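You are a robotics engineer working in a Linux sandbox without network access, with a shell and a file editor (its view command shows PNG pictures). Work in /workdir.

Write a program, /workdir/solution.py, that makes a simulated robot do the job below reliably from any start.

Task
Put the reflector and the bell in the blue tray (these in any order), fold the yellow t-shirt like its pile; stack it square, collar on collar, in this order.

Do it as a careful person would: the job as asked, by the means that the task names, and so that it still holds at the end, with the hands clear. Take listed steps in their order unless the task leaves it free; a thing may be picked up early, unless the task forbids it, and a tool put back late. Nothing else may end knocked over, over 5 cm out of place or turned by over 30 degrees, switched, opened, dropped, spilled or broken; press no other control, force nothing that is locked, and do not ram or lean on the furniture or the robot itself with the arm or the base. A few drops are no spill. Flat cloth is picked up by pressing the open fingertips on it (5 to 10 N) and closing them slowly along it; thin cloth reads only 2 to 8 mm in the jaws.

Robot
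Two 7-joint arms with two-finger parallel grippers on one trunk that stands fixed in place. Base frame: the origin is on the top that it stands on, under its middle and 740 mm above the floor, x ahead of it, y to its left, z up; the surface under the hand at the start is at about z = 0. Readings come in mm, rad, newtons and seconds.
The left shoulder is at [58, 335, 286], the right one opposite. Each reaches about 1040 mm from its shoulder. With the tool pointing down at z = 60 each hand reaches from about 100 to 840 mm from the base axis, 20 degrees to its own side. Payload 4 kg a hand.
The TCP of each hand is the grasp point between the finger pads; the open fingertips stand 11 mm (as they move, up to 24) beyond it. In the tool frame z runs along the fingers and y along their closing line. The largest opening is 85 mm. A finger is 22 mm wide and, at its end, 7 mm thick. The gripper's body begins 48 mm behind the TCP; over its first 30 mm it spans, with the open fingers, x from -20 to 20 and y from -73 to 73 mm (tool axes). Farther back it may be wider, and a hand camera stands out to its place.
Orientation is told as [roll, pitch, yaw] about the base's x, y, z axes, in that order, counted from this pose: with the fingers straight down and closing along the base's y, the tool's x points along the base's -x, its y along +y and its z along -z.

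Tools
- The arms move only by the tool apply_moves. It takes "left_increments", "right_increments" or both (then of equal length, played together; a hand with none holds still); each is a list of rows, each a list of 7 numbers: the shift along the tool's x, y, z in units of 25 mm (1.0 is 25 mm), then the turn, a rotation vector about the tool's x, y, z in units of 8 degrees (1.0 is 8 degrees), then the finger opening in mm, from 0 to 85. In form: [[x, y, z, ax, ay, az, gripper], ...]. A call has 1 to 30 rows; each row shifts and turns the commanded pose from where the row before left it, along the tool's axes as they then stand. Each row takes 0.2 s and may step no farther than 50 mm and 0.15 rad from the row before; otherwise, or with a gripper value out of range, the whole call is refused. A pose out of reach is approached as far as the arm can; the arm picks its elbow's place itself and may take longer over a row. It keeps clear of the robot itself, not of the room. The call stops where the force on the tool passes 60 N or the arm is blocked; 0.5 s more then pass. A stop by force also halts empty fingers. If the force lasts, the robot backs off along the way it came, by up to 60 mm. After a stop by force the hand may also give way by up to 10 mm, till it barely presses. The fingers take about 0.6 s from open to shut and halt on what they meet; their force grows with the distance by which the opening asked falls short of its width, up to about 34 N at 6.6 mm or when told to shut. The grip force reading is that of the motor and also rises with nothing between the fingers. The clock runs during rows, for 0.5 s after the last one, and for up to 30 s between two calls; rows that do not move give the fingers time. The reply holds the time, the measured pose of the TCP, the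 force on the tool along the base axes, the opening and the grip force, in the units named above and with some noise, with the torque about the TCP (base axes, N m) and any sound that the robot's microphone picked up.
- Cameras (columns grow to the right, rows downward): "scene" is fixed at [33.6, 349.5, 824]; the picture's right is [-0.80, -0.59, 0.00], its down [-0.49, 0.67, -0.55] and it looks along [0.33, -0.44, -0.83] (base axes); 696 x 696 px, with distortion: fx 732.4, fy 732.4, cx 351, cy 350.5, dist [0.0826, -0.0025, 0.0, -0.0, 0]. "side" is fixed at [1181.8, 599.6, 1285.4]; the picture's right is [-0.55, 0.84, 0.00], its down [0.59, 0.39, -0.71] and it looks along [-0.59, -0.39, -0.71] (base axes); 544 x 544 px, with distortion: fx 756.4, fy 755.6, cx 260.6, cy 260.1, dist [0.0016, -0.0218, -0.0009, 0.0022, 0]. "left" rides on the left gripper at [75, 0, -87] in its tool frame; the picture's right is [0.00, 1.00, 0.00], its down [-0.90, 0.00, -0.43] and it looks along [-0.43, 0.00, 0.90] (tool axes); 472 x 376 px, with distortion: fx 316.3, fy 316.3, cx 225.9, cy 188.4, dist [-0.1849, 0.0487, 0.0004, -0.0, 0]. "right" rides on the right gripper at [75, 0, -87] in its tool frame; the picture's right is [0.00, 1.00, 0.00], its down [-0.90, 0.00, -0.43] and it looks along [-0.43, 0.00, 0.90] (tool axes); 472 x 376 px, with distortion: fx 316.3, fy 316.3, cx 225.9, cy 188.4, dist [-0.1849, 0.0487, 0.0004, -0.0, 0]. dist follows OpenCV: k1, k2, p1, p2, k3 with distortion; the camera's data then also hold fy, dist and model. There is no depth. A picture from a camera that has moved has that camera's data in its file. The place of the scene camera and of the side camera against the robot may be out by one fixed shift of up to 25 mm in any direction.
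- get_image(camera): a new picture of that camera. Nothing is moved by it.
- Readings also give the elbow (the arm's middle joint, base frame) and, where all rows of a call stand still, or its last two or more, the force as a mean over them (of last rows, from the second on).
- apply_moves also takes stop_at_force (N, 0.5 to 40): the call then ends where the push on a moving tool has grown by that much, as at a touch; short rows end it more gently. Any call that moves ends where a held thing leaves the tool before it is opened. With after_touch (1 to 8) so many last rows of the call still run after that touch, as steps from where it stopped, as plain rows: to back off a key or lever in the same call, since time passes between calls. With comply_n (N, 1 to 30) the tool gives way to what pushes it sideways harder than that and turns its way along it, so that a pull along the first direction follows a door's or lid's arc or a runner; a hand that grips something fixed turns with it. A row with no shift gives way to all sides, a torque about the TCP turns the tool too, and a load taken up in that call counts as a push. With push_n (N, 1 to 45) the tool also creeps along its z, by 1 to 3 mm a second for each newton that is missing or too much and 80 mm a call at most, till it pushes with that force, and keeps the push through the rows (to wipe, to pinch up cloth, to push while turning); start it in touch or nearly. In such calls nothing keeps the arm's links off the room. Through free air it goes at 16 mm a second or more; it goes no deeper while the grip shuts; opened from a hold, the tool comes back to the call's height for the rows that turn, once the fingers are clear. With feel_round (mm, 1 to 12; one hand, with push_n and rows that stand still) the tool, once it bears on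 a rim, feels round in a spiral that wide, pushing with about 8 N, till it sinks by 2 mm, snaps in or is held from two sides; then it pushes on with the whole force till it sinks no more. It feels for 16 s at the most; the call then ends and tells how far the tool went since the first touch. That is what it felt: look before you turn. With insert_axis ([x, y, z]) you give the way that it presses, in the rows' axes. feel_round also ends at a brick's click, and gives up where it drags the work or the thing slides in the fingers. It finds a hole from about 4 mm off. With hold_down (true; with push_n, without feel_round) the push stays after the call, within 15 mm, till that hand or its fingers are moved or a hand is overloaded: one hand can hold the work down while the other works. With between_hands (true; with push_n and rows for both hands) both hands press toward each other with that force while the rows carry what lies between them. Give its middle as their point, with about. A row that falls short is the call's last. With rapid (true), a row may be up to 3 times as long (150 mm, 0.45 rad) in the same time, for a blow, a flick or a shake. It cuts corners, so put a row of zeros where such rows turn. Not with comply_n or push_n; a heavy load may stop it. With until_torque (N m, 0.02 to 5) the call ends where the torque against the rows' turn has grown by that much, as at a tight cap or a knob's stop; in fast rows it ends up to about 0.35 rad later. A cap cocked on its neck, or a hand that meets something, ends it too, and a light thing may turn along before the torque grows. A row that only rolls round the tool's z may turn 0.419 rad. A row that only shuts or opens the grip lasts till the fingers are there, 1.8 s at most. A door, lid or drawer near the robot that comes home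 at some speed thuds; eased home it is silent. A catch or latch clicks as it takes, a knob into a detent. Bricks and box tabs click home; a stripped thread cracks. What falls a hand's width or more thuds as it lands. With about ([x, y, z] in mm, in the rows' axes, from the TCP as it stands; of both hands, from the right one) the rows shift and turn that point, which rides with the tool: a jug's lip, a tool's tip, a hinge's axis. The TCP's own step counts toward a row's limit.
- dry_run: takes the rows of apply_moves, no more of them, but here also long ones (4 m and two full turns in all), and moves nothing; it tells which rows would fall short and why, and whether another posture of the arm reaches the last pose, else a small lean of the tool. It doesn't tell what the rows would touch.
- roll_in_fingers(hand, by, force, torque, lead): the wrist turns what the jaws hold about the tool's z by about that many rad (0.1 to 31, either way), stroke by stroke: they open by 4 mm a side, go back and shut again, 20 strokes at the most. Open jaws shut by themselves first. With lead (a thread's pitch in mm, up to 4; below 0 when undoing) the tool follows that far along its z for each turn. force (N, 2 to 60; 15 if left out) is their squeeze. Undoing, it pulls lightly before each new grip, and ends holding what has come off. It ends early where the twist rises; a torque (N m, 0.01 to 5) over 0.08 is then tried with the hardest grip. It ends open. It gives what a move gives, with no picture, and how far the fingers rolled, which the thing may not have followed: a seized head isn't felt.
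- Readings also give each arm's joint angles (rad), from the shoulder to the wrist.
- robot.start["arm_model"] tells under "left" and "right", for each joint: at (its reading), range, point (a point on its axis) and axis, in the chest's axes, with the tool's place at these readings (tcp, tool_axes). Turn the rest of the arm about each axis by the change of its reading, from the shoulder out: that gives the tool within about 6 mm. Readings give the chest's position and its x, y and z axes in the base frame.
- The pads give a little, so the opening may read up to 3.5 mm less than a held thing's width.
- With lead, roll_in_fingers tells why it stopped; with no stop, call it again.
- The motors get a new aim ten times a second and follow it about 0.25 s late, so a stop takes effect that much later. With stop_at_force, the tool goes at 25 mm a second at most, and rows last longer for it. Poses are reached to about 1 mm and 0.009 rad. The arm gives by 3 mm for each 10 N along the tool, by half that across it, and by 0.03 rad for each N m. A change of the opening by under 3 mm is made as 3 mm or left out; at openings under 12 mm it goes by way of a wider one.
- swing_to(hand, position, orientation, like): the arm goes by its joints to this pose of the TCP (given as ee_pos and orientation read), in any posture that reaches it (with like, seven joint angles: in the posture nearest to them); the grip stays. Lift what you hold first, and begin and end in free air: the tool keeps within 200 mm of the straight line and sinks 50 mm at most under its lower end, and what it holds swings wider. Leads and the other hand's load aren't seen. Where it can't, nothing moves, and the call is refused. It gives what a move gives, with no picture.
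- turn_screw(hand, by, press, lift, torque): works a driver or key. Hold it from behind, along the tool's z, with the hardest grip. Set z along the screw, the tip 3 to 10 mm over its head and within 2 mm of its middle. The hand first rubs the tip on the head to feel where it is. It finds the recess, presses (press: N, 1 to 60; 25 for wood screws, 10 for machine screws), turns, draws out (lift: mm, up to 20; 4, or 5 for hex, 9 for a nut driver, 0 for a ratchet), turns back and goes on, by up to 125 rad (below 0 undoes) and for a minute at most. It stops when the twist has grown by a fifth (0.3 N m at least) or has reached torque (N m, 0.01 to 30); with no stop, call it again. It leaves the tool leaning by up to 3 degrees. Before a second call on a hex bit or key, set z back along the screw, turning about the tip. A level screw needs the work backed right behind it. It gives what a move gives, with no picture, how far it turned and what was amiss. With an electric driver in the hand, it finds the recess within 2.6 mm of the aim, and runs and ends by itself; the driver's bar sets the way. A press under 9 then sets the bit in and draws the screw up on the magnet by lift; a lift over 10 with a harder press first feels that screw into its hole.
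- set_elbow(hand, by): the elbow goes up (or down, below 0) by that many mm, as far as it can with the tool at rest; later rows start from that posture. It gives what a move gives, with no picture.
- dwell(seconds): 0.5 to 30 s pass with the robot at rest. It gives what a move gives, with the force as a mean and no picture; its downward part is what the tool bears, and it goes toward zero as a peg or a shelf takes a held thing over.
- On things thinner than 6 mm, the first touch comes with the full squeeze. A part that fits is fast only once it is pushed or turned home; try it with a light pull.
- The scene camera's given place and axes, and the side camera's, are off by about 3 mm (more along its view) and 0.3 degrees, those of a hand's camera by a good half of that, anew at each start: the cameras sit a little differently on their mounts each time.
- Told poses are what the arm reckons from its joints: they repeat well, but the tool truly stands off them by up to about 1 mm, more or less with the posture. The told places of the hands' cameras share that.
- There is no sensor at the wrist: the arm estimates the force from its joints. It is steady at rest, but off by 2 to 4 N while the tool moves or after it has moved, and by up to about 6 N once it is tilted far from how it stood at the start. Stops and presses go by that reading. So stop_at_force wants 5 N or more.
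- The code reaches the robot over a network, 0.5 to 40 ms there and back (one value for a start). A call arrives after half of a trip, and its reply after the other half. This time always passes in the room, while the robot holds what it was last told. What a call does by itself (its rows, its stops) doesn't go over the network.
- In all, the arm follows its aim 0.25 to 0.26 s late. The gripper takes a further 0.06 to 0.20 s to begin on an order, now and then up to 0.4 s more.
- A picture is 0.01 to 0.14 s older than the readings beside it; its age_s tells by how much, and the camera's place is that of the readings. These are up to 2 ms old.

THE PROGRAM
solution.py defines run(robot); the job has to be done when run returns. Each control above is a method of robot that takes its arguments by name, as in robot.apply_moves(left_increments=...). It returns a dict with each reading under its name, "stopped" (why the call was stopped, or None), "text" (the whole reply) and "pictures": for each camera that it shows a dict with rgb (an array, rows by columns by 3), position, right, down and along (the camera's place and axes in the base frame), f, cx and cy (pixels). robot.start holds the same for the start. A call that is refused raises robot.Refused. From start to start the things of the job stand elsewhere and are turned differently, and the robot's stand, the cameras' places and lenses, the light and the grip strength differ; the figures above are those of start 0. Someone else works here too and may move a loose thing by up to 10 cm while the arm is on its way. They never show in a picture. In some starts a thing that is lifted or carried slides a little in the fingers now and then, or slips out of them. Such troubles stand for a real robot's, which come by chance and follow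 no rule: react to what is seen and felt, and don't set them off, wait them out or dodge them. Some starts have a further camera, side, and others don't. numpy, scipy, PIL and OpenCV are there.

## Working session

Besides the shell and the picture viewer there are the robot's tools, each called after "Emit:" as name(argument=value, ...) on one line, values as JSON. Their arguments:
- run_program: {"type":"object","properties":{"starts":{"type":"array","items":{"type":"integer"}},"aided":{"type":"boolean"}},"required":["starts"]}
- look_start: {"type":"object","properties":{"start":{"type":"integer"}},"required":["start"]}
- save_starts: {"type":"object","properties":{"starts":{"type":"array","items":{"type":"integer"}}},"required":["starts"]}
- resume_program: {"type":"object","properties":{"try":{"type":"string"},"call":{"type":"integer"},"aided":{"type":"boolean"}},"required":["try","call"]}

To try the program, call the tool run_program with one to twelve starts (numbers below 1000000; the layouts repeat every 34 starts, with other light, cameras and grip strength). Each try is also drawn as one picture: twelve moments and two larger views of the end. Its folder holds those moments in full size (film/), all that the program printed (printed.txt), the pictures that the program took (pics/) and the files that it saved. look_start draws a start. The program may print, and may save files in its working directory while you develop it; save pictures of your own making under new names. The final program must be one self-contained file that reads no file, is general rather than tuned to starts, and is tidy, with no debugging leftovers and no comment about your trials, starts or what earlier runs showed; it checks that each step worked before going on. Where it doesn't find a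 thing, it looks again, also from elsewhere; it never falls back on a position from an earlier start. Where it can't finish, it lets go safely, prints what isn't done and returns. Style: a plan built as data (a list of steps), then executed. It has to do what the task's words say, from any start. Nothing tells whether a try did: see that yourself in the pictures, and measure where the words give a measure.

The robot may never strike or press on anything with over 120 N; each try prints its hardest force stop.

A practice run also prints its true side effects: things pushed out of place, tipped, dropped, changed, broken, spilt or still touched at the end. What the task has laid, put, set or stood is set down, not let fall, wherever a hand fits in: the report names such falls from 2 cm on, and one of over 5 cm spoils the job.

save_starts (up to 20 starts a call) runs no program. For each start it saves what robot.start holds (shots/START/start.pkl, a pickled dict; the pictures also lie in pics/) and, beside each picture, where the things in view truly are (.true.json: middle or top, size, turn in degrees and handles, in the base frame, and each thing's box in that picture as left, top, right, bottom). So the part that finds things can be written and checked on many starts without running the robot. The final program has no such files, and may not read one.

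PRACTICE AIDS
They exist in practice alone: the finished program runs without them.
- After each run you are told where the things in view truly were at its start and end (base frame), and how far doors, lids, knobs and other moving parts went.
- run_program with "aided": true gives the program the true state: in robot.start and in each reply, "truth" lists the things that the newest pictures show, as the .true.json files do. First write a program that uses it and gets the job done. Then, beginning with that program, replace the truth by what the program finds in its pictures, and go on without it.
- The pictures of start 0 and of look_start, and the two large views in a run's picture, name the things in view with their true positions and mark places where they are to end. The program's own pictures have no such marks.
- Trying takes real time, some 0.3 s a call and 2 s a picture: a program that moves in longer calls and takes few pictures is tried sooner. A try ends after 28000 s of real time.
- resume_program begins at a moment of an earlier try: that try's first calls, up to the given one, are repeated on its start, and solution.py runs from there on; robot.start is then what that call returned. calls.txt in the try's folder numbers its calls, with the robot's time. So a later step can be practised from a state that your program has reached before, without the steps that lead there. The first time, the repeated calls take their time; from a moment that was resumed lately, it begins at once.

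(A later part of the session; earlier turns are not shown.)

```bash
cd /workdir; mkdir -p dev view; cat > dev/overview.py <<'E'
import pickle, json, glob, numpy as np, cv2
for s in range(34):
    th={}
    for f in glob.glob(f'shots/{s}/pics/*.true.json'):
        for t in json.load(open(f))['things']: th[t['name']]=t
    d=pickle.load(open(f'shots/{s}/start.pkl','rb'))
    print(s, list(d['pictures']), d['left_ee_pos'], d['right_ee_pos'], d['chest position'], d['arm_model']['left']['point'][0], d['pictures']['scene']['position'])
    for n,t in th.items(): print('    ',n,{k:v for k,v in t.items() if k not in('name','box','corners','tilt','foot_top_z')})
for cam in ['scene','side']:
  for k in range(3):
    ims=[]
    for s in range(k*12,k*12+12):
        im=cv2.imread(f'shots/{s}/pics/000_{cam}.png') if s<34 else None
        im=np.zeros((480,480,3),np.uint8) if im is None else cv2.resize(im,(480,480),interpolation=cv2.INTER_AREA)
        cv2.putText(im,str(s),(5,25),0,0.9,(0,255,0),2)
        ims.append(im)
    cv2.imwrite(f'view/{cam}{k}.jpg',np.vstack([np.hstack(ims[i:i+4]) for i in (0,4,8)]))
E
python3 dev/overview.py 2>/dev/null | cut -c1-260
```

```text
0 ['scene', 'right', 'left', 'side'] [415.2, 197.6, 366.5] [425.8, -174.7, 300.9] [-0.0, 0.1, 285.6] [60.0, 330.0, -128.3] [ 33.6 349.5 824. ]
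     reflector {'centre': [486.0, -156.0, 12.0], 'size': [62.0, 38.0, 24.0], 'yaw': 15.0}
     club tray {'top': [343.0, -188.0, 4.0], 'size': [124.0, 164.0], 'yaw': -16.0}
     bell {'centre': [414.0, -30.0, 18.0], 'size': [56.0, 44.0, 35.0], 'yaw': 163.0}
     yellow t-shirt {'centre': [275.0, 180.0, 32.0], 'top_z': 110.0, 'own_corners': [[363.0, 180.0, 2.0], [289.0, 175.0, 2.0], [238.0, 282.0, 1.0], [326.0, 99.0, 1.0]], 'lies_open': 0.21, 'neck': [190.0, 211.0, 2.0]}
     blue tray {'centre': [343.0, -188.0, 18.0], 'size': [130.0, 170.0, 35.0], 'yaw': -16.0}
1 ['scene', 'right', 'left', 'side'] [459.3, -11.4, 367.0] [376.5, -466.6, 311.5] [0.0, 0.1, 285.8] [60.0, 330.0, -128.3] [ 760.5 -545.7  862.5]
     reflector {'centre': [384.0, -503.0, 12.0], 'size': [62.0, 38.0, 24.0], 'yaw': 122.0}
     club tray {'top': [444.0, -281.0, 4.0], 'size': [124.0, 164.0], 'yaw': 0.0}
     bell {'centre': [561.0, -193.0, 18.0], 'size': [56.0, 44.0, 35.0], 'yaw': 129.0}
     yellow t-shirt {'centre': [393.0, -18.0, 32.0], 'top_z': 110.0, 'own_corners': [[470.0, 25.0, 2.0], [408.0, -15.0, 2.0], [311.0, 55.0, 1.0], [477.0, -63.0, 1.0]], 'lies_open': 0.21, 'neck': [304.0, -31.0, 2.0]}
     blue tray {'centre': [444.0, -281.0, 18.0], 'size': [130.0, 170.0, 35.0], 'yaw': 0.0}
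2 ['scene', 'right', 'left', 'side'] [362.8, 98.0, 355.6] [382.1, -254.9, 358.5] [0.0, 0.1, 285.7] [60.0, 330.0, -128.3] [722.9  70.5 731.3]
     reflector {'centre': [368.0, -68.0, 12.0], 'size': [62.0, 38.0, 24.0], 'yaw': 177.0}
     club tray {'top': [165.0, -185.0, 4.0], 'size': [124.0, 164.0], 'yaw': 90.0}
     bell {'centre': [204.0, -316.0, 18.0], 'size': [56.0, 44.0, 35.0], 'yaw': -159.0}
     yellow t-shirt {'centre': [258.0, 105.0, 32.0], 'top_z': 110.0, 'own_corners': [[346.0, 108.0, 2.0], [272.0, 100.0, 2.0], [218.0, 206.0, 1.0], [312.0, 26.0, 1.0]], 'lies_open': 0.21, 'neck': [172.0, 133.0, 2.0]}
     blue tray {'centre': [165.0, -185.0, 18.0], 'size': [130.0, 170.0, 35.0], 'yaw': 90.0}
3 ['scene', 'right', 'left', 'side'] [369.4, -70.4, 371.8] [411.2, -631.7, 330.5] [-0.1, 0.0, 285.9] [60.0, 330.0, -128.3] [ -34.5 -844.2  721.3]
     reflector {'centre': [436.0, -385.0, 12.0], 'size': [62.0, 38.0, 24.0], 'yaw': 92.0}
     club tray {'top': [215.0, -585.0, 4.0], 'size': [124.0, 164.0], 'yaw': 90.0}
     bell {'centre': [392.0, -583.0, 18.0], 'size': [56.0, 44.0, 35.0], 'yaw': -4.0}
     yellow t-shirt {'centre': [265.0, -232.0, 32.0], 'top_z': 110.0, 'own_corners': [[351.0, -254.0, 2.0], [278.0, -241.0, 2.0], [256.0, -124.0, 1.0], [295.0, -323.0, 1.0]], 'lies_open': 0.21, 'neck': [191.0, -181.0, 2.0]}
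     blue tray {'centre': [215.0, -585.0, 18.0], 'size': [130.0, 170.0, 35.0], 'yaw': 90.0}
     folded yellow t-shirt {'centre': [224.0, 98.0, 10.0], 'size': [189.0, 229.0, 21.0], 'yaw': 81.0}
4 ['scene', 'right', 'left', 'side'] [481.0, 252.9, 289.9] [432.4, -155.4, 331.1] [0.0, -0.0, 285.8] [60.0, 330.0, -128.3] [849.   68.1 682.4]
     reflector {'centre': [348.0, -14.0, 12.0], 'size': [62.0, 38.0, 24.0], 'yaw': -123.0}
     club tray {'top': [215.0, -185.0, 4.0], 'size': [124.0, 164.0], 'yaw': 90.0}
     bell {'centre': [376.0, -150.0, 18.0], 'size': [56.0, 44.0, 35.0], 'yaw': 2.0}
     yellow t-shirt {'centre': [354.0, 156.0, 32.0], 'top_z': 110.0, 'own_corners': [[437.0, 185.0, 2.0], [369.0, 156.0, 2.0], [285.0, 240.0, 1.0], [429.0, 96.0, 1.0]], 'lies_open': 0.21, 'neck': [263.0, 157.0, 2.0]}
     blue tray {'centre': [215.0, -185.0, 18.0], 'size': [130.0, 170.0, 35.0], 'yaw': 90.0}
5 ['scene', 'right', 'left', 'side'] [433.4, 154.1, 306.8] [451.3, -303.4, 297.7] [0.0, 0.0, 285.6] [60.0, 330.0, -128.3] [771.   53.8 803.3]
     reflector {'centre': [477.0, -72.0, 12.0], 'size': [62.0, 38.0, 24.0], 'yaw': 125.0}
     club tray {'top': [265.0, -185.0, 4.0], 'size': [124.0, 164.0], 'yaw': 90.0}
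     bell {'centre': [476.0, -249.0, 18.0], 'size': [56.0, 44.0, 35.0], 'yaw': 114.0}
     yellow t-shirt {'centre': [346.0, 207.0, 32.0], 'top_z': 110.0, 'own_corners': [[434.0, 210.0, 2.0], [360.0, 202.0, 2.0], [306.0, 308.0, 1.0], [400.0, 128.0, 1.0]], 'lies_open': 0.21, 'neck': [260.0, 235.0, 2.0]}
     blue tray {'centre': [265.0, -185.0, 18.0], 'size': [130.0, 170.0, 35.0], 'yaw': 90.0}
     folded yellow t-shirt {'centre': [351.0, 493.0, 31.0], 'size': [189.0, 229.0, 21.0], 'yaw': 110.0}
6 ['scene', 'right', 'left', 'side'] [458.0, -42.0, 372.2] [168.9, -662.6, 357.3] [-0.0, 0.0, 285.7] [60.0, 330.0, -128.3] [ 482.8 -987.9  833.7]
     reflector {'centre': [232.0, -556.0, 12.0], 'size': [62.0, 38.0, 24.0], 'yaw': -167.0}
     club tray {'top': [215.0, -685.0, 4.0], 'size': [124.0, 164.0], 'yaw': 90.0}
     bell {'centre': [370.0, -765.0, 18.0], 'size': [56.0, 44.0, 35.0], 'yaw': 150.0}
     yellow t-shirt {'centre': [295.0, -372.0, 32.0], 'top_z': 110.0, 'own_corners': [[380.0, -348.0, 2.0], [310.0, -373.0, 2.0], [233.0, -282.0, 1.0], [366.0, -436.0, 1.0]], 'lies_open': 0.21, 'neck': [205.0, -364.0, 2.0]}
     blue tray {'centre': [215.0, -685.0, 18.0], 'size': [130.0, 170.0, 35.0], 'yaw': 90.0}
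     folded yellow t-shirt {'centre': [273.0, 50.0, 10.0], 'size': [189.0, 229.0, 21.0], 'yaw': 107.0}
7 ['scene', 'right', 'left', 'side'] [441.4, 128.6, 302.2] [531.3, -387.1, 273.4] [-0.1, 0.1, 285.8] [60.0, 330.0, -128.3] [ 883.9 -408.6  693.4]
     reflector {'centre': [412.0, -313.0, 12.0], 'size': [62.0, 38.0, 24.0], 'yaw': -20.0}
     club tray {'top': [435.0, -78.0, 4.0], 'size': [124.0, 164.0], 'yaw': 170.0}
     bell {'centre': [457.0, -230.0, 18.0], 'size': [56.0, 44.0, 35.0], 'yaw': -41.0}
     yellow t-shirt {'centre': [387.0, 198.0, 32.0], 'top_z': 110.0, 'own_corners': [[474.0, 215.0, 2.0], [402.0, 196.0, 2.0], [332.0, 292.0, 1.0], [453.0, 129.0, 1.0]], 'lies_open': 0.21, 'neck': [298.0, 212.0, 2.0]}
     blue tray {'centre': [435.0, -78.0, 18.0], 'size': [130.0, 170.0, 35.0], 'yaw': 170.0}
8 ['scene', 'right', 'left', 'side'] [456.3, 57.4, 361.3] [446.3, -310.0, 322.9] [0.2, 0.0, 285.7] [60.0, 330.0, -128.3] [506.9 453.  723.3]
     reflector {'centre': [236.0, -61.0, 12.0], 'size': [62.0, 38.0, 24.0], 'yaw': 111.0}
     club tray {'top': [341.0, -317.0, 4.0], 'size': [124.0, 164.0], 'yaw': -93.0}
     bell {'centre': [432.0, -192.0, 18.0], 'size': [56.0, 44.0, 35.0], 'yaw': -145.0}
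     yellow t-shirt {'centre': [395.0, 74.0, 32.0], 'top_z': 110.0, 'own_corners': [[480.0, 99.0, 2.0], [410.0, 74.0, 2.0], [331.0, 163.0, 1.0], [467.0, 11.0, 1.0]], 'lies_open': 0.21, 'neck': [305.0, 81.0, 2.0]}
     blue tray {'centre': [341.0, -317.0, 18.0], 'size': [130.0, 170.0, 35.0], 'yaw': -93.0}
9 ['scene', 'right', 'left', 'side'] [459.5, -21.1, 372.6] [403.1, -365.1, 348.6] [0.1, -0.1, 285.7] [60.0, 330.0, -128.3] [ 836.5 -104.2  760.9]
     reflector {'centre': [422.0, -267.0, 12.0], 'size': [62.0, 38.0, 24.0], 'yaw': 2.0}
     club tray {'top': [265.0, -235.0, 4.0], 'size': [124.0, 164.0], 'yaw': 90.0}
     bell {'centre': [326.0, -420.0, 18.0], 'size': [56.0, 44.0, 35.0], 'yaw': 28.0}
     yellow t-shirt {'centre': [294.0, 82.0, 32.0], 'top_z': 110.0, 'own_corners': [[382.0, 88.0, 2.0], [309.0, 78.0, 2.0], [251.0, 182.0, 1.0], [351.0, 5.0, 1.0]], 'lies_open': 0.22, 'neck': [207.0, 107.0, 2.0]}
     blue tray {'centre': [265.0, -235.0, 18.0], 'size': [130.0, 170.0, 35.0], 'yaw': 90.0}
10 ['scene', 'right', 'left', 'side'] [438.4, 138.5, 321.8] [371.6, -271.1, 339.3] [0.2, -0.1, 285.8] [60.0, 330.0, -128.3] [285.1 623.6 586. ]
     reflector {'centre': [482.0, -165.0, 12.0], 'size': [62.0, 38.0, 24.0], 'yaw': 126.0}
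     club tray {'top': [315.0, -185.0, 4.0], 'size': [124.0, 164.0], 'yaw': 90.0}
     bell {'centre': [427.0, -360.0, 18.0], 'size': [56.0, 44.0, 35.0], 'yaw': 93.0}
     yellow t-shirt {'centre': [396.0, 88.0, 32.0], 'top_z': 110.0, 'own_corners': [[473.0, 131.0, 2.0], [411.0, 91.0, 2.0], [314.0, 160.0, 1.0], [480.0, 43.0, 1.0]], 'lies_open': 0.21, 'neck': [307.0, 74.0, 2.0]}
     blue tray {'centre': [315.0, -185.0, 18.0], 'size': [130.0, 170.0, 35.0], 'yaw': 90.0}
11 ['scene', 'right', 'left', 'side'] [458.7, -17.3, 372.8] [427.0, -572.4, 310.7] [0.1, 0.1, 285.7] [60.0, 330.0, -128.3] [1491.8  -86.5  740.5]
     reflector {'centre': [711.0, -310.0, 12.0], 'size': [62.0, 38.0, 24.0], 'yaw': -25.0}
     club tray {'top': [680.0, -453.0, 4.0], 'size': [124.0, 164.0], 'yaw': 34.0}
     bell {'centre': [789.0, -356.0, 18.0], 'size': [56.0, 44.0, 35.0], 'yaw': 86.0}
     yellow t-shirt {'centre': [463.0, -279.0, 32.0], 'top_z': 110.0, 'own_corners': [[539.0, -234.0, 2.0], [478.0, -276.0, 2.0], [380.0, -209.0, 1.0], [549.0, -323.0, 1.0]], 'lies_open': 0.21, 'neck': [375.0, -296.0, 2.0]}
     folded yellow t-shirt {'centre': [245.0, -65.0, 10.0], 'size': [189.0, 229.0, 21.0], 'yaw': 133.0}
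     blue tray {'centre': [680.0, -453.0, 18.0], 'size': [130.0, 170.0, 35.0], 'yaw': 34.0}
12 ['scene', 'right', 'left', 'side'] [458.5, -35.9, 373.1] [172.4, -661.1, 371.2] [0.1, 0.1, 285.9] [60.0, 330.0, -128.3] [ 728.7 -180.2  896.9]
     reflector {'centre': [373.0, -561.0, 12.0], 'size': [62.0, 38.0, 24.0], 'yaw': -112.0}
     club tray {'top': [215.0, -685.0, 4.0], 'size': [124.0, 164.0], 'yaw': 90.0}
     bell {'centre': [362.0, -715.0, 18.0], 'size': [56.0, 44.0, 35.0], 'yaw': -85.0}
     yellow t-shirt {'centre': [283.0, -360.0, 32.0], 'top_z': 110.0, 'own_corners': [[365.0, -328.0, 2.0], [298.0, -360.0, 2.0], [211.0, -278.0, 1.0], [361.0, -416.0, 1.0]], 'lies_open': 0.21, 'neck': [193.0, -363.0, 2.0]}
     blue tray {'centre': [215.0, -685.0, 18.0], 'size': [130.0, 170.0, 35.0], 'yaw': 90.0}
     folded yellow t-shirt {'centre': [224.0, 74.0, 10.0], 'size': [189.0, 229.0, 21.0], 'yaw': 110.0}
13 ['scene', 'right', 'left', 'side'] [532.7, 426.2, 300.7] [452.5, -80.7, 325.3] [0.2, 0.0, 285.8] [60.0, 330.0, -128.3] [943.9 372.7 624.5]
     reflector {'centre': [309.0, 96.0, 12.0], 'size': [62.0, 38.0, 24.0], 'yaw': -123.0}
     club tray {'top': [215.0, -85.0, 4.0], 'size': [124.0, 164.0], 'yaw': 90.0}
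     bell {'centre': [368.0, -131.0, 18.0], 'size': [56.0, 44.0, 35.0], 'yaw': 152.0}
     yellow t-shirt {'centre': [359.0, 277.0, 32.0], 'top_z': 110.0, 'own_corners': [[444.0, 302.0, 2.0], [374.0, 276.0, 2.0], [295.0, 366.0, 1.0], [431.0, 214.0, 1.0]], 'lies_open': 0.21, 'neck': [269.0, 284.0, 2.0]}
     blue tray {'centre': [215.0, -85.0, 18.0], 'size': [130.0, 170.0, 35.0], 'yaw': 90.0}
14 ['scene', 'right', 'left', 'side'] [459.3, 1.6, 372.3] [397.8, -370.6, 354.7] [0.0, 0.2, 285.7] [60.0, 330.0, -128.3] [ 978.3 -789.1  879.8]
     reflector {'centre': [413.0, -133.0, 12.0], 'size': [62.0, 38.0, 24.0], 'yaw': 10.0}
     club tray {'top': [315.0, -335.0, 4.0], 'size': [124.0, 164.0], 'yaw': 90.0}
     bell {'centre': [407.0, -455.0, 18.0], 'size': [56.0, 44.0, 35.0], 'yaw': -19.0}
     yellow t-shirt {'centre': [456.0, 58.0, 32.0], 'top_z': 110.0, 'own_corners': [[535.0, 97.0, 2.0], [471.0, 60.0, 2.0], [378.0, 134.0, 1.0], [537.0, 8.0, 1.0]], 'lies_open': 0.21, 'neck': [366.0, 49.0, 2.0]}
     blue tray {'centre': [315.0, -335.0, 18.0], 'size': [130.0, 170.0, 35.0], 'yaw': 90.0}
15 ['scene', 'right', 'left', 'side'] [432.0, 158.4, 280.4] [422.7, -181.2, 357.7] [-0.0, -0.1, 285.9] [60.0, 330.0, -128.3] [ 769.3 -760.6  820.3]
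     reflector {'centre': [403.0, -10.0, 12.0], 'size': [62.0, 38.0, 24.0], 'yaw': 180.0}
     club tray {'top': [215.0, -185.0, 4.0], 'size': [124.0, 164.0], 'yaw': 90.0}
     bell {'centre': [415.0, -177.0, 18.0], 'size': [56.0, 44.0, 35.0], 'yaw': -65.0}
     yellow t-shirt {'centre': [213.0, 173.0, 32.0], 'top_z': 110.0, 'own_corners': [[299.0, 156.0, 2.0], [226.0, 165.0, 2.0], [196.0, 280.0, 1.0], [248.0, 84.0, 1.0]], 'lies_open': 0.21, 'neck': [135.0, 220.0, 2.0]}
     blue tray {'centre': [215.0, -185.0, 18.0], 'size': [130.0, 170.0, 35.0], 'yaw': 90.0}
16 ['scene', 'right', 'left', 'side'] [447.5, 106.3, 309.9] [460.4, -288.3, 330.6] [-0.1, 0.1, 285.8] [60.0, 330.0, -128.3] [-149.8 -354.5  797.3]
     reflector {'centre': [380.0, -325.0, 12.0], 'size': [62.0, 38.0, 24.0], 'yaw': -74.0}
     club tray {'top': [315.0, -185.0, 4.0], 'size': [124.0, 164.0], 'yaw': 90.0}
     bell {'centre': [508.0, -296.0, 18.0], 'size': [56.0, 44.0, 35.0], 'yaw': 152.0}
     yellow t-shirt {'centre': [340.0, 179.0, 32.0], 'top_z': 110.0, 'own_corners': [[427.0, 198.0, 2.0], [356.0, 177.0, 2.0], [283.0, 272.0, 1.0], [408.0, 111.0, 1.0]], 'lies_open': 0.21, 'neck': [251.0, 192.0, 2.0]}
     blue tray {'centre': [315.0, -185.0, 18.0], 'size': [130.0, 170.0, 35.0], 'yaw': 90.0}
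17 ['scene', 'right', 'left', 'side'] [453.4, 300.3, 267.0] [453.5, -75.5, 282.9] [0.1, 0.0, 286.0] [60.0, 330.0, -128.3] [-12.4 395.8 828.1]
     reflector {'centre': [493.0, -18.0, 12.0], 'size': [62.0, 38.0, 24.0], 'yaw': 17.0}
     club tray {'top': [265.0, -135.0, 4.0], 'size': [124.0, 164.0], 'yaw': 90.0}
     bell {'centre': [484.0, 93.0, 18.0], 'size': [56.0, 44.0, 35.0], 'yaw': 120.0}
     yellow t-shirt {'centre': [335.0, 258.0, 32.0], 'top_z': 110.0, 'own_corners': [[412.0, 301.0, 2.0], [350.0, 261.0, 2.0], [253.0, 330.0, 1.0], [419.0, 213.0, 1.0]], 'lies_open': 0.21, 'neck': [246.0, 244.0, 2.0]}
     folded yellow t-shirt {'centre': [357.0, 480.0, 10.0], 'size': [189.0, 229.0, 21.0], 'yaw': 56.0}
     blue tray {'centre': [265.0, -135.0, 18.0], 'size': [130.0, 170.0, 35.0], 'yaw': 90.0}
18 ['scene', 'right', 'left', 'side'] [438.9, 319.9, 326.6] [374.1, -41.9, 335.4] [-0.2, -0.1, 285.7] [60.0, 330.0, -128.3] [ 580.1 -346.2  760.1]
     reflector {'centre': [440.0, -14.0, 12.0], 'size': [62.0, 38.0, 24.0], 'yaw': -129.0}
     club tray {'top': [265.0, -135.0, 4.0], 'size': [124.0, 164.0], 'yaw': 90.0}
     bell {'centre': [409.0, 81.0, 18.0], 'size': [56.0, 44.0, 35.0], 'yaw': -168.0}
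     yellow t-shirt {'centre': [289.0, 224.0, 32.0], 'top_z': 110.0, 'own_corners': [[377.0, 218.0, 2.0], [303.0, 218.0, 2.0], [259.0, 329.0, 1.0], [335.0, 140.0, 1.0]], 'lies_open': 0.21, 'neck': [206.0, 261.0, 2.0]}
     blue tray {'centre': [265.0, -135.0, 18.0], 'size': [130.0, 170.0, 35.0], 'yaw': 90.0}
     folded yellow t-shirt {'centre': [296.0, 508.0, 10.0], 'size': [189.0, 229.0, 21.0], 'yaw': 84.0}
19 ['scene', 'right', 'left', 'side'] [438.0, 142.0, 274.6] [476.3, -262.0, 338.2] [0.1, -0.1, 285.8] [60.0, 330.0, -128.3] [  992.4 -1158.4   954.8]
     reflector {'centre': [440.0, 4.0, 12.0], 'size': [62.0, 38.0, 24.0], 'yaw': 172.0}
     club tray {'top': [333.0, -199.0, 4.0], 'size': [124.0, 164.0], 'yaw': 87.0}
     bell {'centre': [480.0, -229.0, 18.0], 'size': [56.0, 44.0, 35.0], 'yaw': 117.0}
     yellow t-shirt {'centre': [300.0, 227.0, 32.0], 'top_z': 110.0, 'own_corners': [[387.0, 238.0, 2.0], [315.0, 224.0, 2.0], [251.0, 324.0, 1.0], [361.0, 153.0, 1.0]], 'lies_open': 0.21, 'neck': [212.0, 248.0, 2.0]}
     blue tray {'centre': [333.0, -199.0, 18.0], 'size': [130.0, 170.0, 35.0], 'yaw': 87.0}
20 ['scene', 'right', 'left', 'side'] [437.0, 143.4, 280.7] [468.6, -275.9, 314.9] [-0.0, -0.0, 285.7] [60.0, 330.0, -128.3] [ 781.1 -210.5  730.5]
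     reflector {'centre': [321.0, -139.0, 12.0], 'size': [62.0, 38.0, 24.0], 'yaw': -86.0}
     club tray {'top': [165.0, -135.0, 4.0], 'size': [124.0, 164.0], 'yaw': 90.0}
     bell {'centre': [336.0, -285.0, 18.0], 'size': [56.0, 44.0, 35.0], 'yaw': 7.0}
     yellow t-shirt {'centre': [278.0, 177.0, 32.0], 'top_z': 110.0, 'own_corners': [[363.0, 153.0, 2.0], [290.0, 168.0, 2.0], [271.0, 286.0, 1.0], [305.0, 85.0, 1.0]], 'lies_open': 0.21, 'neck': [205.0, 230.0, 2.0]}
21 ['scene', 'right', 'left', 'side'] [440.5, 131.7, 291.8] [461.1, -288.4, 287.6] [0.1, 0.0, 285.9] [60.0, 330.0, -128.3] [-244.3 -433.5  704. ]
     reflector {'centre': [351.0, -92.0, 12.0], 'size': [62.0, 38.0, 24.0], 'yaw': 105.0}
     club tray {'top': [215.0, -185.0, 4.0], 'size': [124.0, 164.0], 'yaw': 90.0}
     bell {'centre': [432.0, -230.0, 18.0], 'size': [56.0, 44.0, 35.0], 'yaw': 26.0}
     yellow t-shirt {'centre': [271.0, 105.0, 32.0], 'top_z': 110.0, 'own_corners': [[358.0, 90.0, 2.0], [284.0, 97.0, 2.0], [253.0, 212.0, 1.0], [308.0, 17.0, 1.0]], 'lies_open': 0.21, 'neck': [193.0, 150.0, 2.0]}
     blue tray {'centre': [215.0, -185.0, 18.0], 'size': [130.0, 170.0, 35.0], 'yaw': 90.0}
22 ['scene', 'right', 'left', 'side'] [441.6, 126.7, 276.7] [476.3, -262.5, 327.4] [-0.1, -0.1, 285.9] [60.0, 330.0, -128.3] [818.  268.9 684.7]
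     reflector {'centre': [280.0, -264.0, 12.0], 'size': [62.0, 38.0, 24.0], 'yaw': 57.0}
     club tray {'top': [325.0, -130.0, 4.0], 'size': [124.0, 164.0], 'yaw': -96.0}
     bell {'centre': [470.0, -128.0, 18.0], 'size': [56.0, 44.0, 35.0], 'yaw': 7.0}
     yellow t-shirt {'centre': [339.0, 267.0, 32.0], 'top_z': 110.0, 'own_corners': [[428.0, 266.0, 2.0], [354.0, 262.0, 2.0], [304.0, 370.0, 1.0], [390.0, 186.0, 1.0]], 'lies_open': 0.22, 'neck': [255.0, 299.0, 2.0]}
     blue tray {'centre': [325.0, -130.0, 18.0], 'size': [130.0, 170.0, 35.0], 'yaw': -96.0}
23 ['scene', 'right', 'left', 'side'] [454.7, 69.5, 371.7] [455.8, -295.2, 267.8] [0.1, 0.1, 285.7] [60.0, 330.0, -128.3] [879.8 127.3 777.4]
     reflector {'centre': [466.0, -191.0, 12.0], 'size': [62.0, 38.0, 24.0], 'yaw': 139.0}
     club tray {'top': [315.0, -185.0, 4.0], 'size': [124.0, 164.0], 'yaw': 90.0}
     bell {'centre': [545.0, -287.0, 18.0], 'size': [56.0, 44.0, 35.0], 'yaw': 169.0}
     yellow t-shirt {'centre': [357.0, 121.0, 32.0], 'top_z': 110.0, 'own_corners': [[444.0, 112.0, 2.0], [370.0, 114.0, 2.0], [331.0, 227.0, 1.0], [400.0, 35.0, 1.0]], 'lies_open': 0.22, 'neck': [275.0, 160.0, 2.0]}
     blue tray {'centre': [315.0, -185.0, 18.0], 'size': [130.0, 170.0, 35.0], 'yaw': 90.0}
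24 ['scene', 'right', 'left', 'side'] [438.2, 139.5, 319.8] [482.9, -249.3, 321.4] [0.0, -0.1, 285.9] [60.0, 330.0, -128.3] [874.6 605.4 880.4]
     reflector {'centre': [445.0, -173.0, 12.0], 'size': [62.0, 38.0, 24.0], 'yaw': -47.0}
     club tray {'top': [299.0, -207.0, 4.0], 'size': [124.0, 164.0], 'yaw': -157.0}
     bell {'centre': [332.0, -14.0, 18.0], 'size': [56.0, 44.0, 35.0], 'yaw': 18.0}
     yellow t-shirt {'centre': [287.0, 139.0, 32.0], 'top_z': 110.0, 'own_corners': [[370.0, 111.0, 2.0], [298.0, 130.0, 2.0], [285.0, 248.0, 1.0], [309.0, 46.0, 1.0]], 'lies_open': 0.21, 'neck': [216.0, 196.0, 2.0]}
     blue tray {'centre': [299.0, -207.0, 18.0], 'size': [130.0, 170.0, 35.0], 'yaw': -157.0}
     folded yellow t-shirt {'centre': [283.0, 437.0, 31.0], 'size': [189.0, 229.0, 21.0], 'yaw': 82.0}
25 ['scene', 'right', 'left', 'side'] [416.3, 196.0, 295.8] [488.1, -239.3, 273.0] [0.1, -0.0, 285.9] [60.0, 330.0, -128.3] [1001.8  448.7  908.4]
     reflector {'centre': [456.0, -58.0, 12.0], 'size': [62.0, 38.0, 24.0], 'yaw': 61.0}
     club tray {'top': [315.0, -185.0, 4.0], 'size': [124.0, 164.0], 'yaw': 90.0}
     bell {'centre': [471.0, -192.0, 18.0], 'size': [56.0, 44.0, 35.0], 'yaw': -63.0}
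     yellow t-shirt {'centre': [407.0, 207.0, 32.0], 'top_z': 110.0, 'own_corners': [[493.0, 189.0, 2.0], [420.0, 199.0, 2.0], [392.0, 315.0, 1.0], [440.0, 117.0, 1.0]], 'lies_open': 0.21, 'neck': [330.0, 255.0, 2.0]}
     blue tray {'centre': [315.0, -185.0, 18.0], 'size': [130.0, 170.0, 35.0], 'yaw': 90.0}
     folded yellow t-shirt {'centre': [377.0, 433.0, 10.0], 'size': [189.0, 229.0, 21.0], 'yaw': 101.0}
26 ['scene', 'right', 'left', 'side'] [441.8, 128.4, 345.0] [456.2, -295.7, 345.2] [0.0, -0.0, 285.6] [60.0, 330.0, -128.3] [ 979.9  253.7 1033.7]
     reflector {'centre': [325.0, -129.0, 12.0], 'size': [62.0, 38.0, 24.0], 'yaw': 116.0}
     club tray {'top': [165.0, -135.0, 4.0], 'size': [124.0, 164.0], 'yaw': 90.0}
     bell {'centre': [259.0, -271.0, 18.0], 'size': [56.0, 44.0, 35.0], 'yaw': 70.0}
     yellow t-shirt {'centre': [279.0, 207.0, 32.0], 'top_z': 110.0, 'own_corners': [[361.0, 238.0, 2.0], [294.0, 207.0, 2.0], [208.0, 290.0, 1.0], [356.0, 150.0, 1.0]], 'lies_open': 0.21, 'neck': [188.0, 206.0, 2.0]}
27 ['scene', 'right', 'left', 'side'] [539.0, 69.4, 298.6] [381.4, -386.6, 324.6] [-0.0, 0.1, 285.8] [60.0, 330.0, -128.3] [ 651.2 -566.3  717.2]
     reflector {'centre': [465.0, -250.0, 12.0], 'size': [62.0, 38.0, 24.0], 'yaw': -5.0}
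     club tray {'top': [265.0, -235.0, 4.0], 'size': [124.0, 164.0], 'yaw': 90.0}
     bell {'centre': [438.0, -337.0, 18.0], 'size': [56.0, 44.0, 35.0], 'yaw': 157.0}
     yellow t-shirt {'centre': [395.0, 164.0, 32.0], 'top_z': 110.0, 'own_corners': [[481.0, 146.0, 2.0], [408.0, 156.0, 2.0], [379.0, 272.0, 1.0], [429.0, 75.0, 1.0]], 'lies_open': 0.21, 'neck': [318.0, 211.0, 2.0]}
     blue tray {'centre': [265.0, -235.0, 18.0], 'size': [130.0, 170.0, 35.0], 'yaw': 90.0}
28 ['scene', 'right', 'left', 'side'] [457.5, -42.8, 372.6] [354.8, -516.8, 370.1] [-0.1, -0.1, 285.7] [60.0, 330.0, -128.3] [1040.2 -353.9 1075.7]
     reflector {'centre': [363.0, -481.0, 12.0], 'size': [62.0, 38.0, 24.0], 'yaw': -62.0}
     club tray {'top': [215.0, -585.0, 4.0], 'size': [124.0, 164.0], 'yaw': 90.0}
     bell {'centre': [406.0, -620.0, 18.0], 'size': [56.0, 44.0, 35.0], 'yaw': -38.0}
     yellow t-shirt {'centre': [320.0, -260.0, 32.0], 'top_z': 110.0, 'own_corners': [[405.0, -234.0, 2.0], [335.0, -260.0, 2.0], [255.0, -172.0, 1.0], [393.0, -322.0, 1.0]], 'lies_open': 0.21, 'neck': [230.0, -255.0, 2.0]}
     blue tray {'centre': [215.0, -585.0, 18.0], 'size': [130.0, 170.0, 35.0], 'yaw': 90.0}
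     folded yellow t-shirt {'centre': [231.0, 86.0, 10.0], 'size': [189.0, 229.0, 21.0], 'yaw': 104.0}
29 ['scene', 'right', 'left', 'side'] [416.5, 194.3, 328.6] [500.0, -213.6, 301.5] [-0.1, -0.1, 285.9] [60.0, 330.0, -128.3] [1009.6 1104.   953.2]
     reflector {'centre': [452.0, 3.0, 12.0], 'size': [62.0, 38.0, 24.0], 'yaw': 135.0}
     club tray {'top': [265.0, -135.0, 4.0], 'size': [124.0, 164.0], 'yaw': 90.0}
     bell {'centre': [433.0, -234.0, 18.0], 'size': [56.0, 44.0, 35.0], 'yaw': 87.0}
     yellow t-shirt {'centre': [380.0, 256.0, 32.0], 'top_z': 110.0, 'own_corners': [[467.0, 247.0, 2.0], [393.0, 249.0, 2.0], [354.0, 362.0, 1.0], [422.0, 170.0, 1.0]], 'lies_open': 0.21, 'neck': [298.0, 296.0, 2.0]}
     blue tray {'centre': [265.0, -135.0, 18.0], 'size': [130.0, 170.0, 35.0], 'yaw': 90.0}
30 ['scene', 'right', 'left', 'side'] [542.1, 37.8, 282.6] [386.9, -443.4, 346.0] [-0.2, -0.2, 285.8] [60.0, 330.0, -128.3] [ 746.  -355.1  875.5]
     reflector {'centre': [494.0, -420.0, 12.0], 'size': [62.0, 38.0, 24.0], 'yaw': -19.0}
     club tray {'top': [265.0, -285.0, 4.0], 'size': [124.0, 164.0], 'yaw': 90.0}
     bell {'centre': [324.0, -86.0, 18.0], 'size': [56.0, 44.0, 35.0], 'yaw': 160.0}
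     yellow t-shirt {'centre': [404.0, 97.0, 32.0], 'top_z': 110.0, 'own_corners': [[490.0, 75.0, 2.0], [417.0, 89.0, 2.0], [394.0, 206.0, 1.0], [434.0, 6.0, 1.0]], 'lies_open': 0.21, 'neck': [330.0, 148.0, 2.0]}
     blue tray {'centre': [265.0, -285.0, 18.0], 'size': [130.0, 170.0, 35.0], 'yaw': 90.0}
31 ['scene', 'right', 'left', 'side'] [365.0, 90.6, 346.2] [430.2, -163.0, 272.8] [-0.0, 0.1, 285.8] [60.0, 330.0, -128.3] [858.6  66.  674.8]
     reflector {'centre': [458.0, -107.0, 12.0], 'size': [62.0, 38.0, 24.0], 'yaw': 53.0}
     club tray {'top': [265.0, -135.0, 4.0], 'size': [124.0, 164.0], 'yaw': 90.0}
     bell {'centre': [319.0, -285.0, 18.0], 'size': [56.0, 44.0, 35.0], 'yaw': -49.0}
     yellow t-shirt {'centre': [300.0, 219.0, 32.0], 'top_z': 110.0, 'own_corners': [[381.0, 253.0, 2.0], [315.0, 220.0, 2.0], [227.0, 299.0, 1.0], [379.0, 164.0, 1.0]], 'lies_open': 0.21, 'neck': [210.0, 215.0, 2.0]}
     blue tray {'centre': [265.0, -135.0, 18.0], 'size': [130.0, 170.0, 35.0], 'yaw': 90.0}
32 ['scene', 'right', 'left', 'side'] [454.5, -66.4, 372.4] [410.2, -545.7, 312.3] [0.1, -0.2, 285.9] [60.0, 330.0, -128.3] [ 885.8 -503.2  675.2]
     reflector {'centre': [380.0, -439.0, 12.0], 'size': [62.0, 38.0, 24.0], 'yaw': 178.0}
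     club tray {'top': [215.0, -485.0, 4.0], 'size': [124.0, 164.0], 'yaw': 90.0}
     bell {'centre': [382.0, -571.0, 18.0], 'size': [56.0, 44.0, 35.0], 'yaw': -122.0}
     yellow t-shirt {'centre': [255.0, -143.0, 32.0], 'top_z': 110.0, 'own_corners': [[343.0, -135.0, 2.0], [270.0, -147.0, 2.0], [210.0, -44.0, 1.0], [314.0, -219.0, 1.0]], 'lies_open': 0.21, 'neck': [168.0, -120.0, 2.0]}
     blue tray {'centre': [215.0, -485.0, 18.0], 'size': [130.0, 170.0, 35.0], 'yaw': 90.0}
33 ['scene', 'right', 'left', 'side'] [456.6, -54.2, 372.4] [409.4, -475.7, 304.6] [-0.1, -0.0, 286.0] [60.0, 330.0, -128.3] [827.4  87.5 698.8]
     reflector {'centre': [351.0, -209.0, 12.0], 'size': [62.0, 38.0, 24.0], 'yaw': 72.0}
     club tray {'top': [215.0, -285.0, 4.0], 'size': [124.0, 164.0], 'yaw': 90.0}
     bell {'centre': [404.0, -365.0, 18.0], 'size': [56.0, 44.0, 35.0], 'yaw': -47.0}
     yellow t-shirt {'centre': [301.0, -8.0, 32.0], 'top_z': 110.0, 'own_corners': [[388.0, 6.0, 2.0], [316.0, -11.0, 2.0], [249.0, 87.0, 1.0], [365.0, -79.0, 1.0]], 'lies_open': 0.21, 'neck': [212.0, 9.0, 2.0]}
     blue tray {'centre': [215.0, -285.0, 18.0], 'size': [130.0, 170.0, 35.0], 'yaw': 90.0}
```

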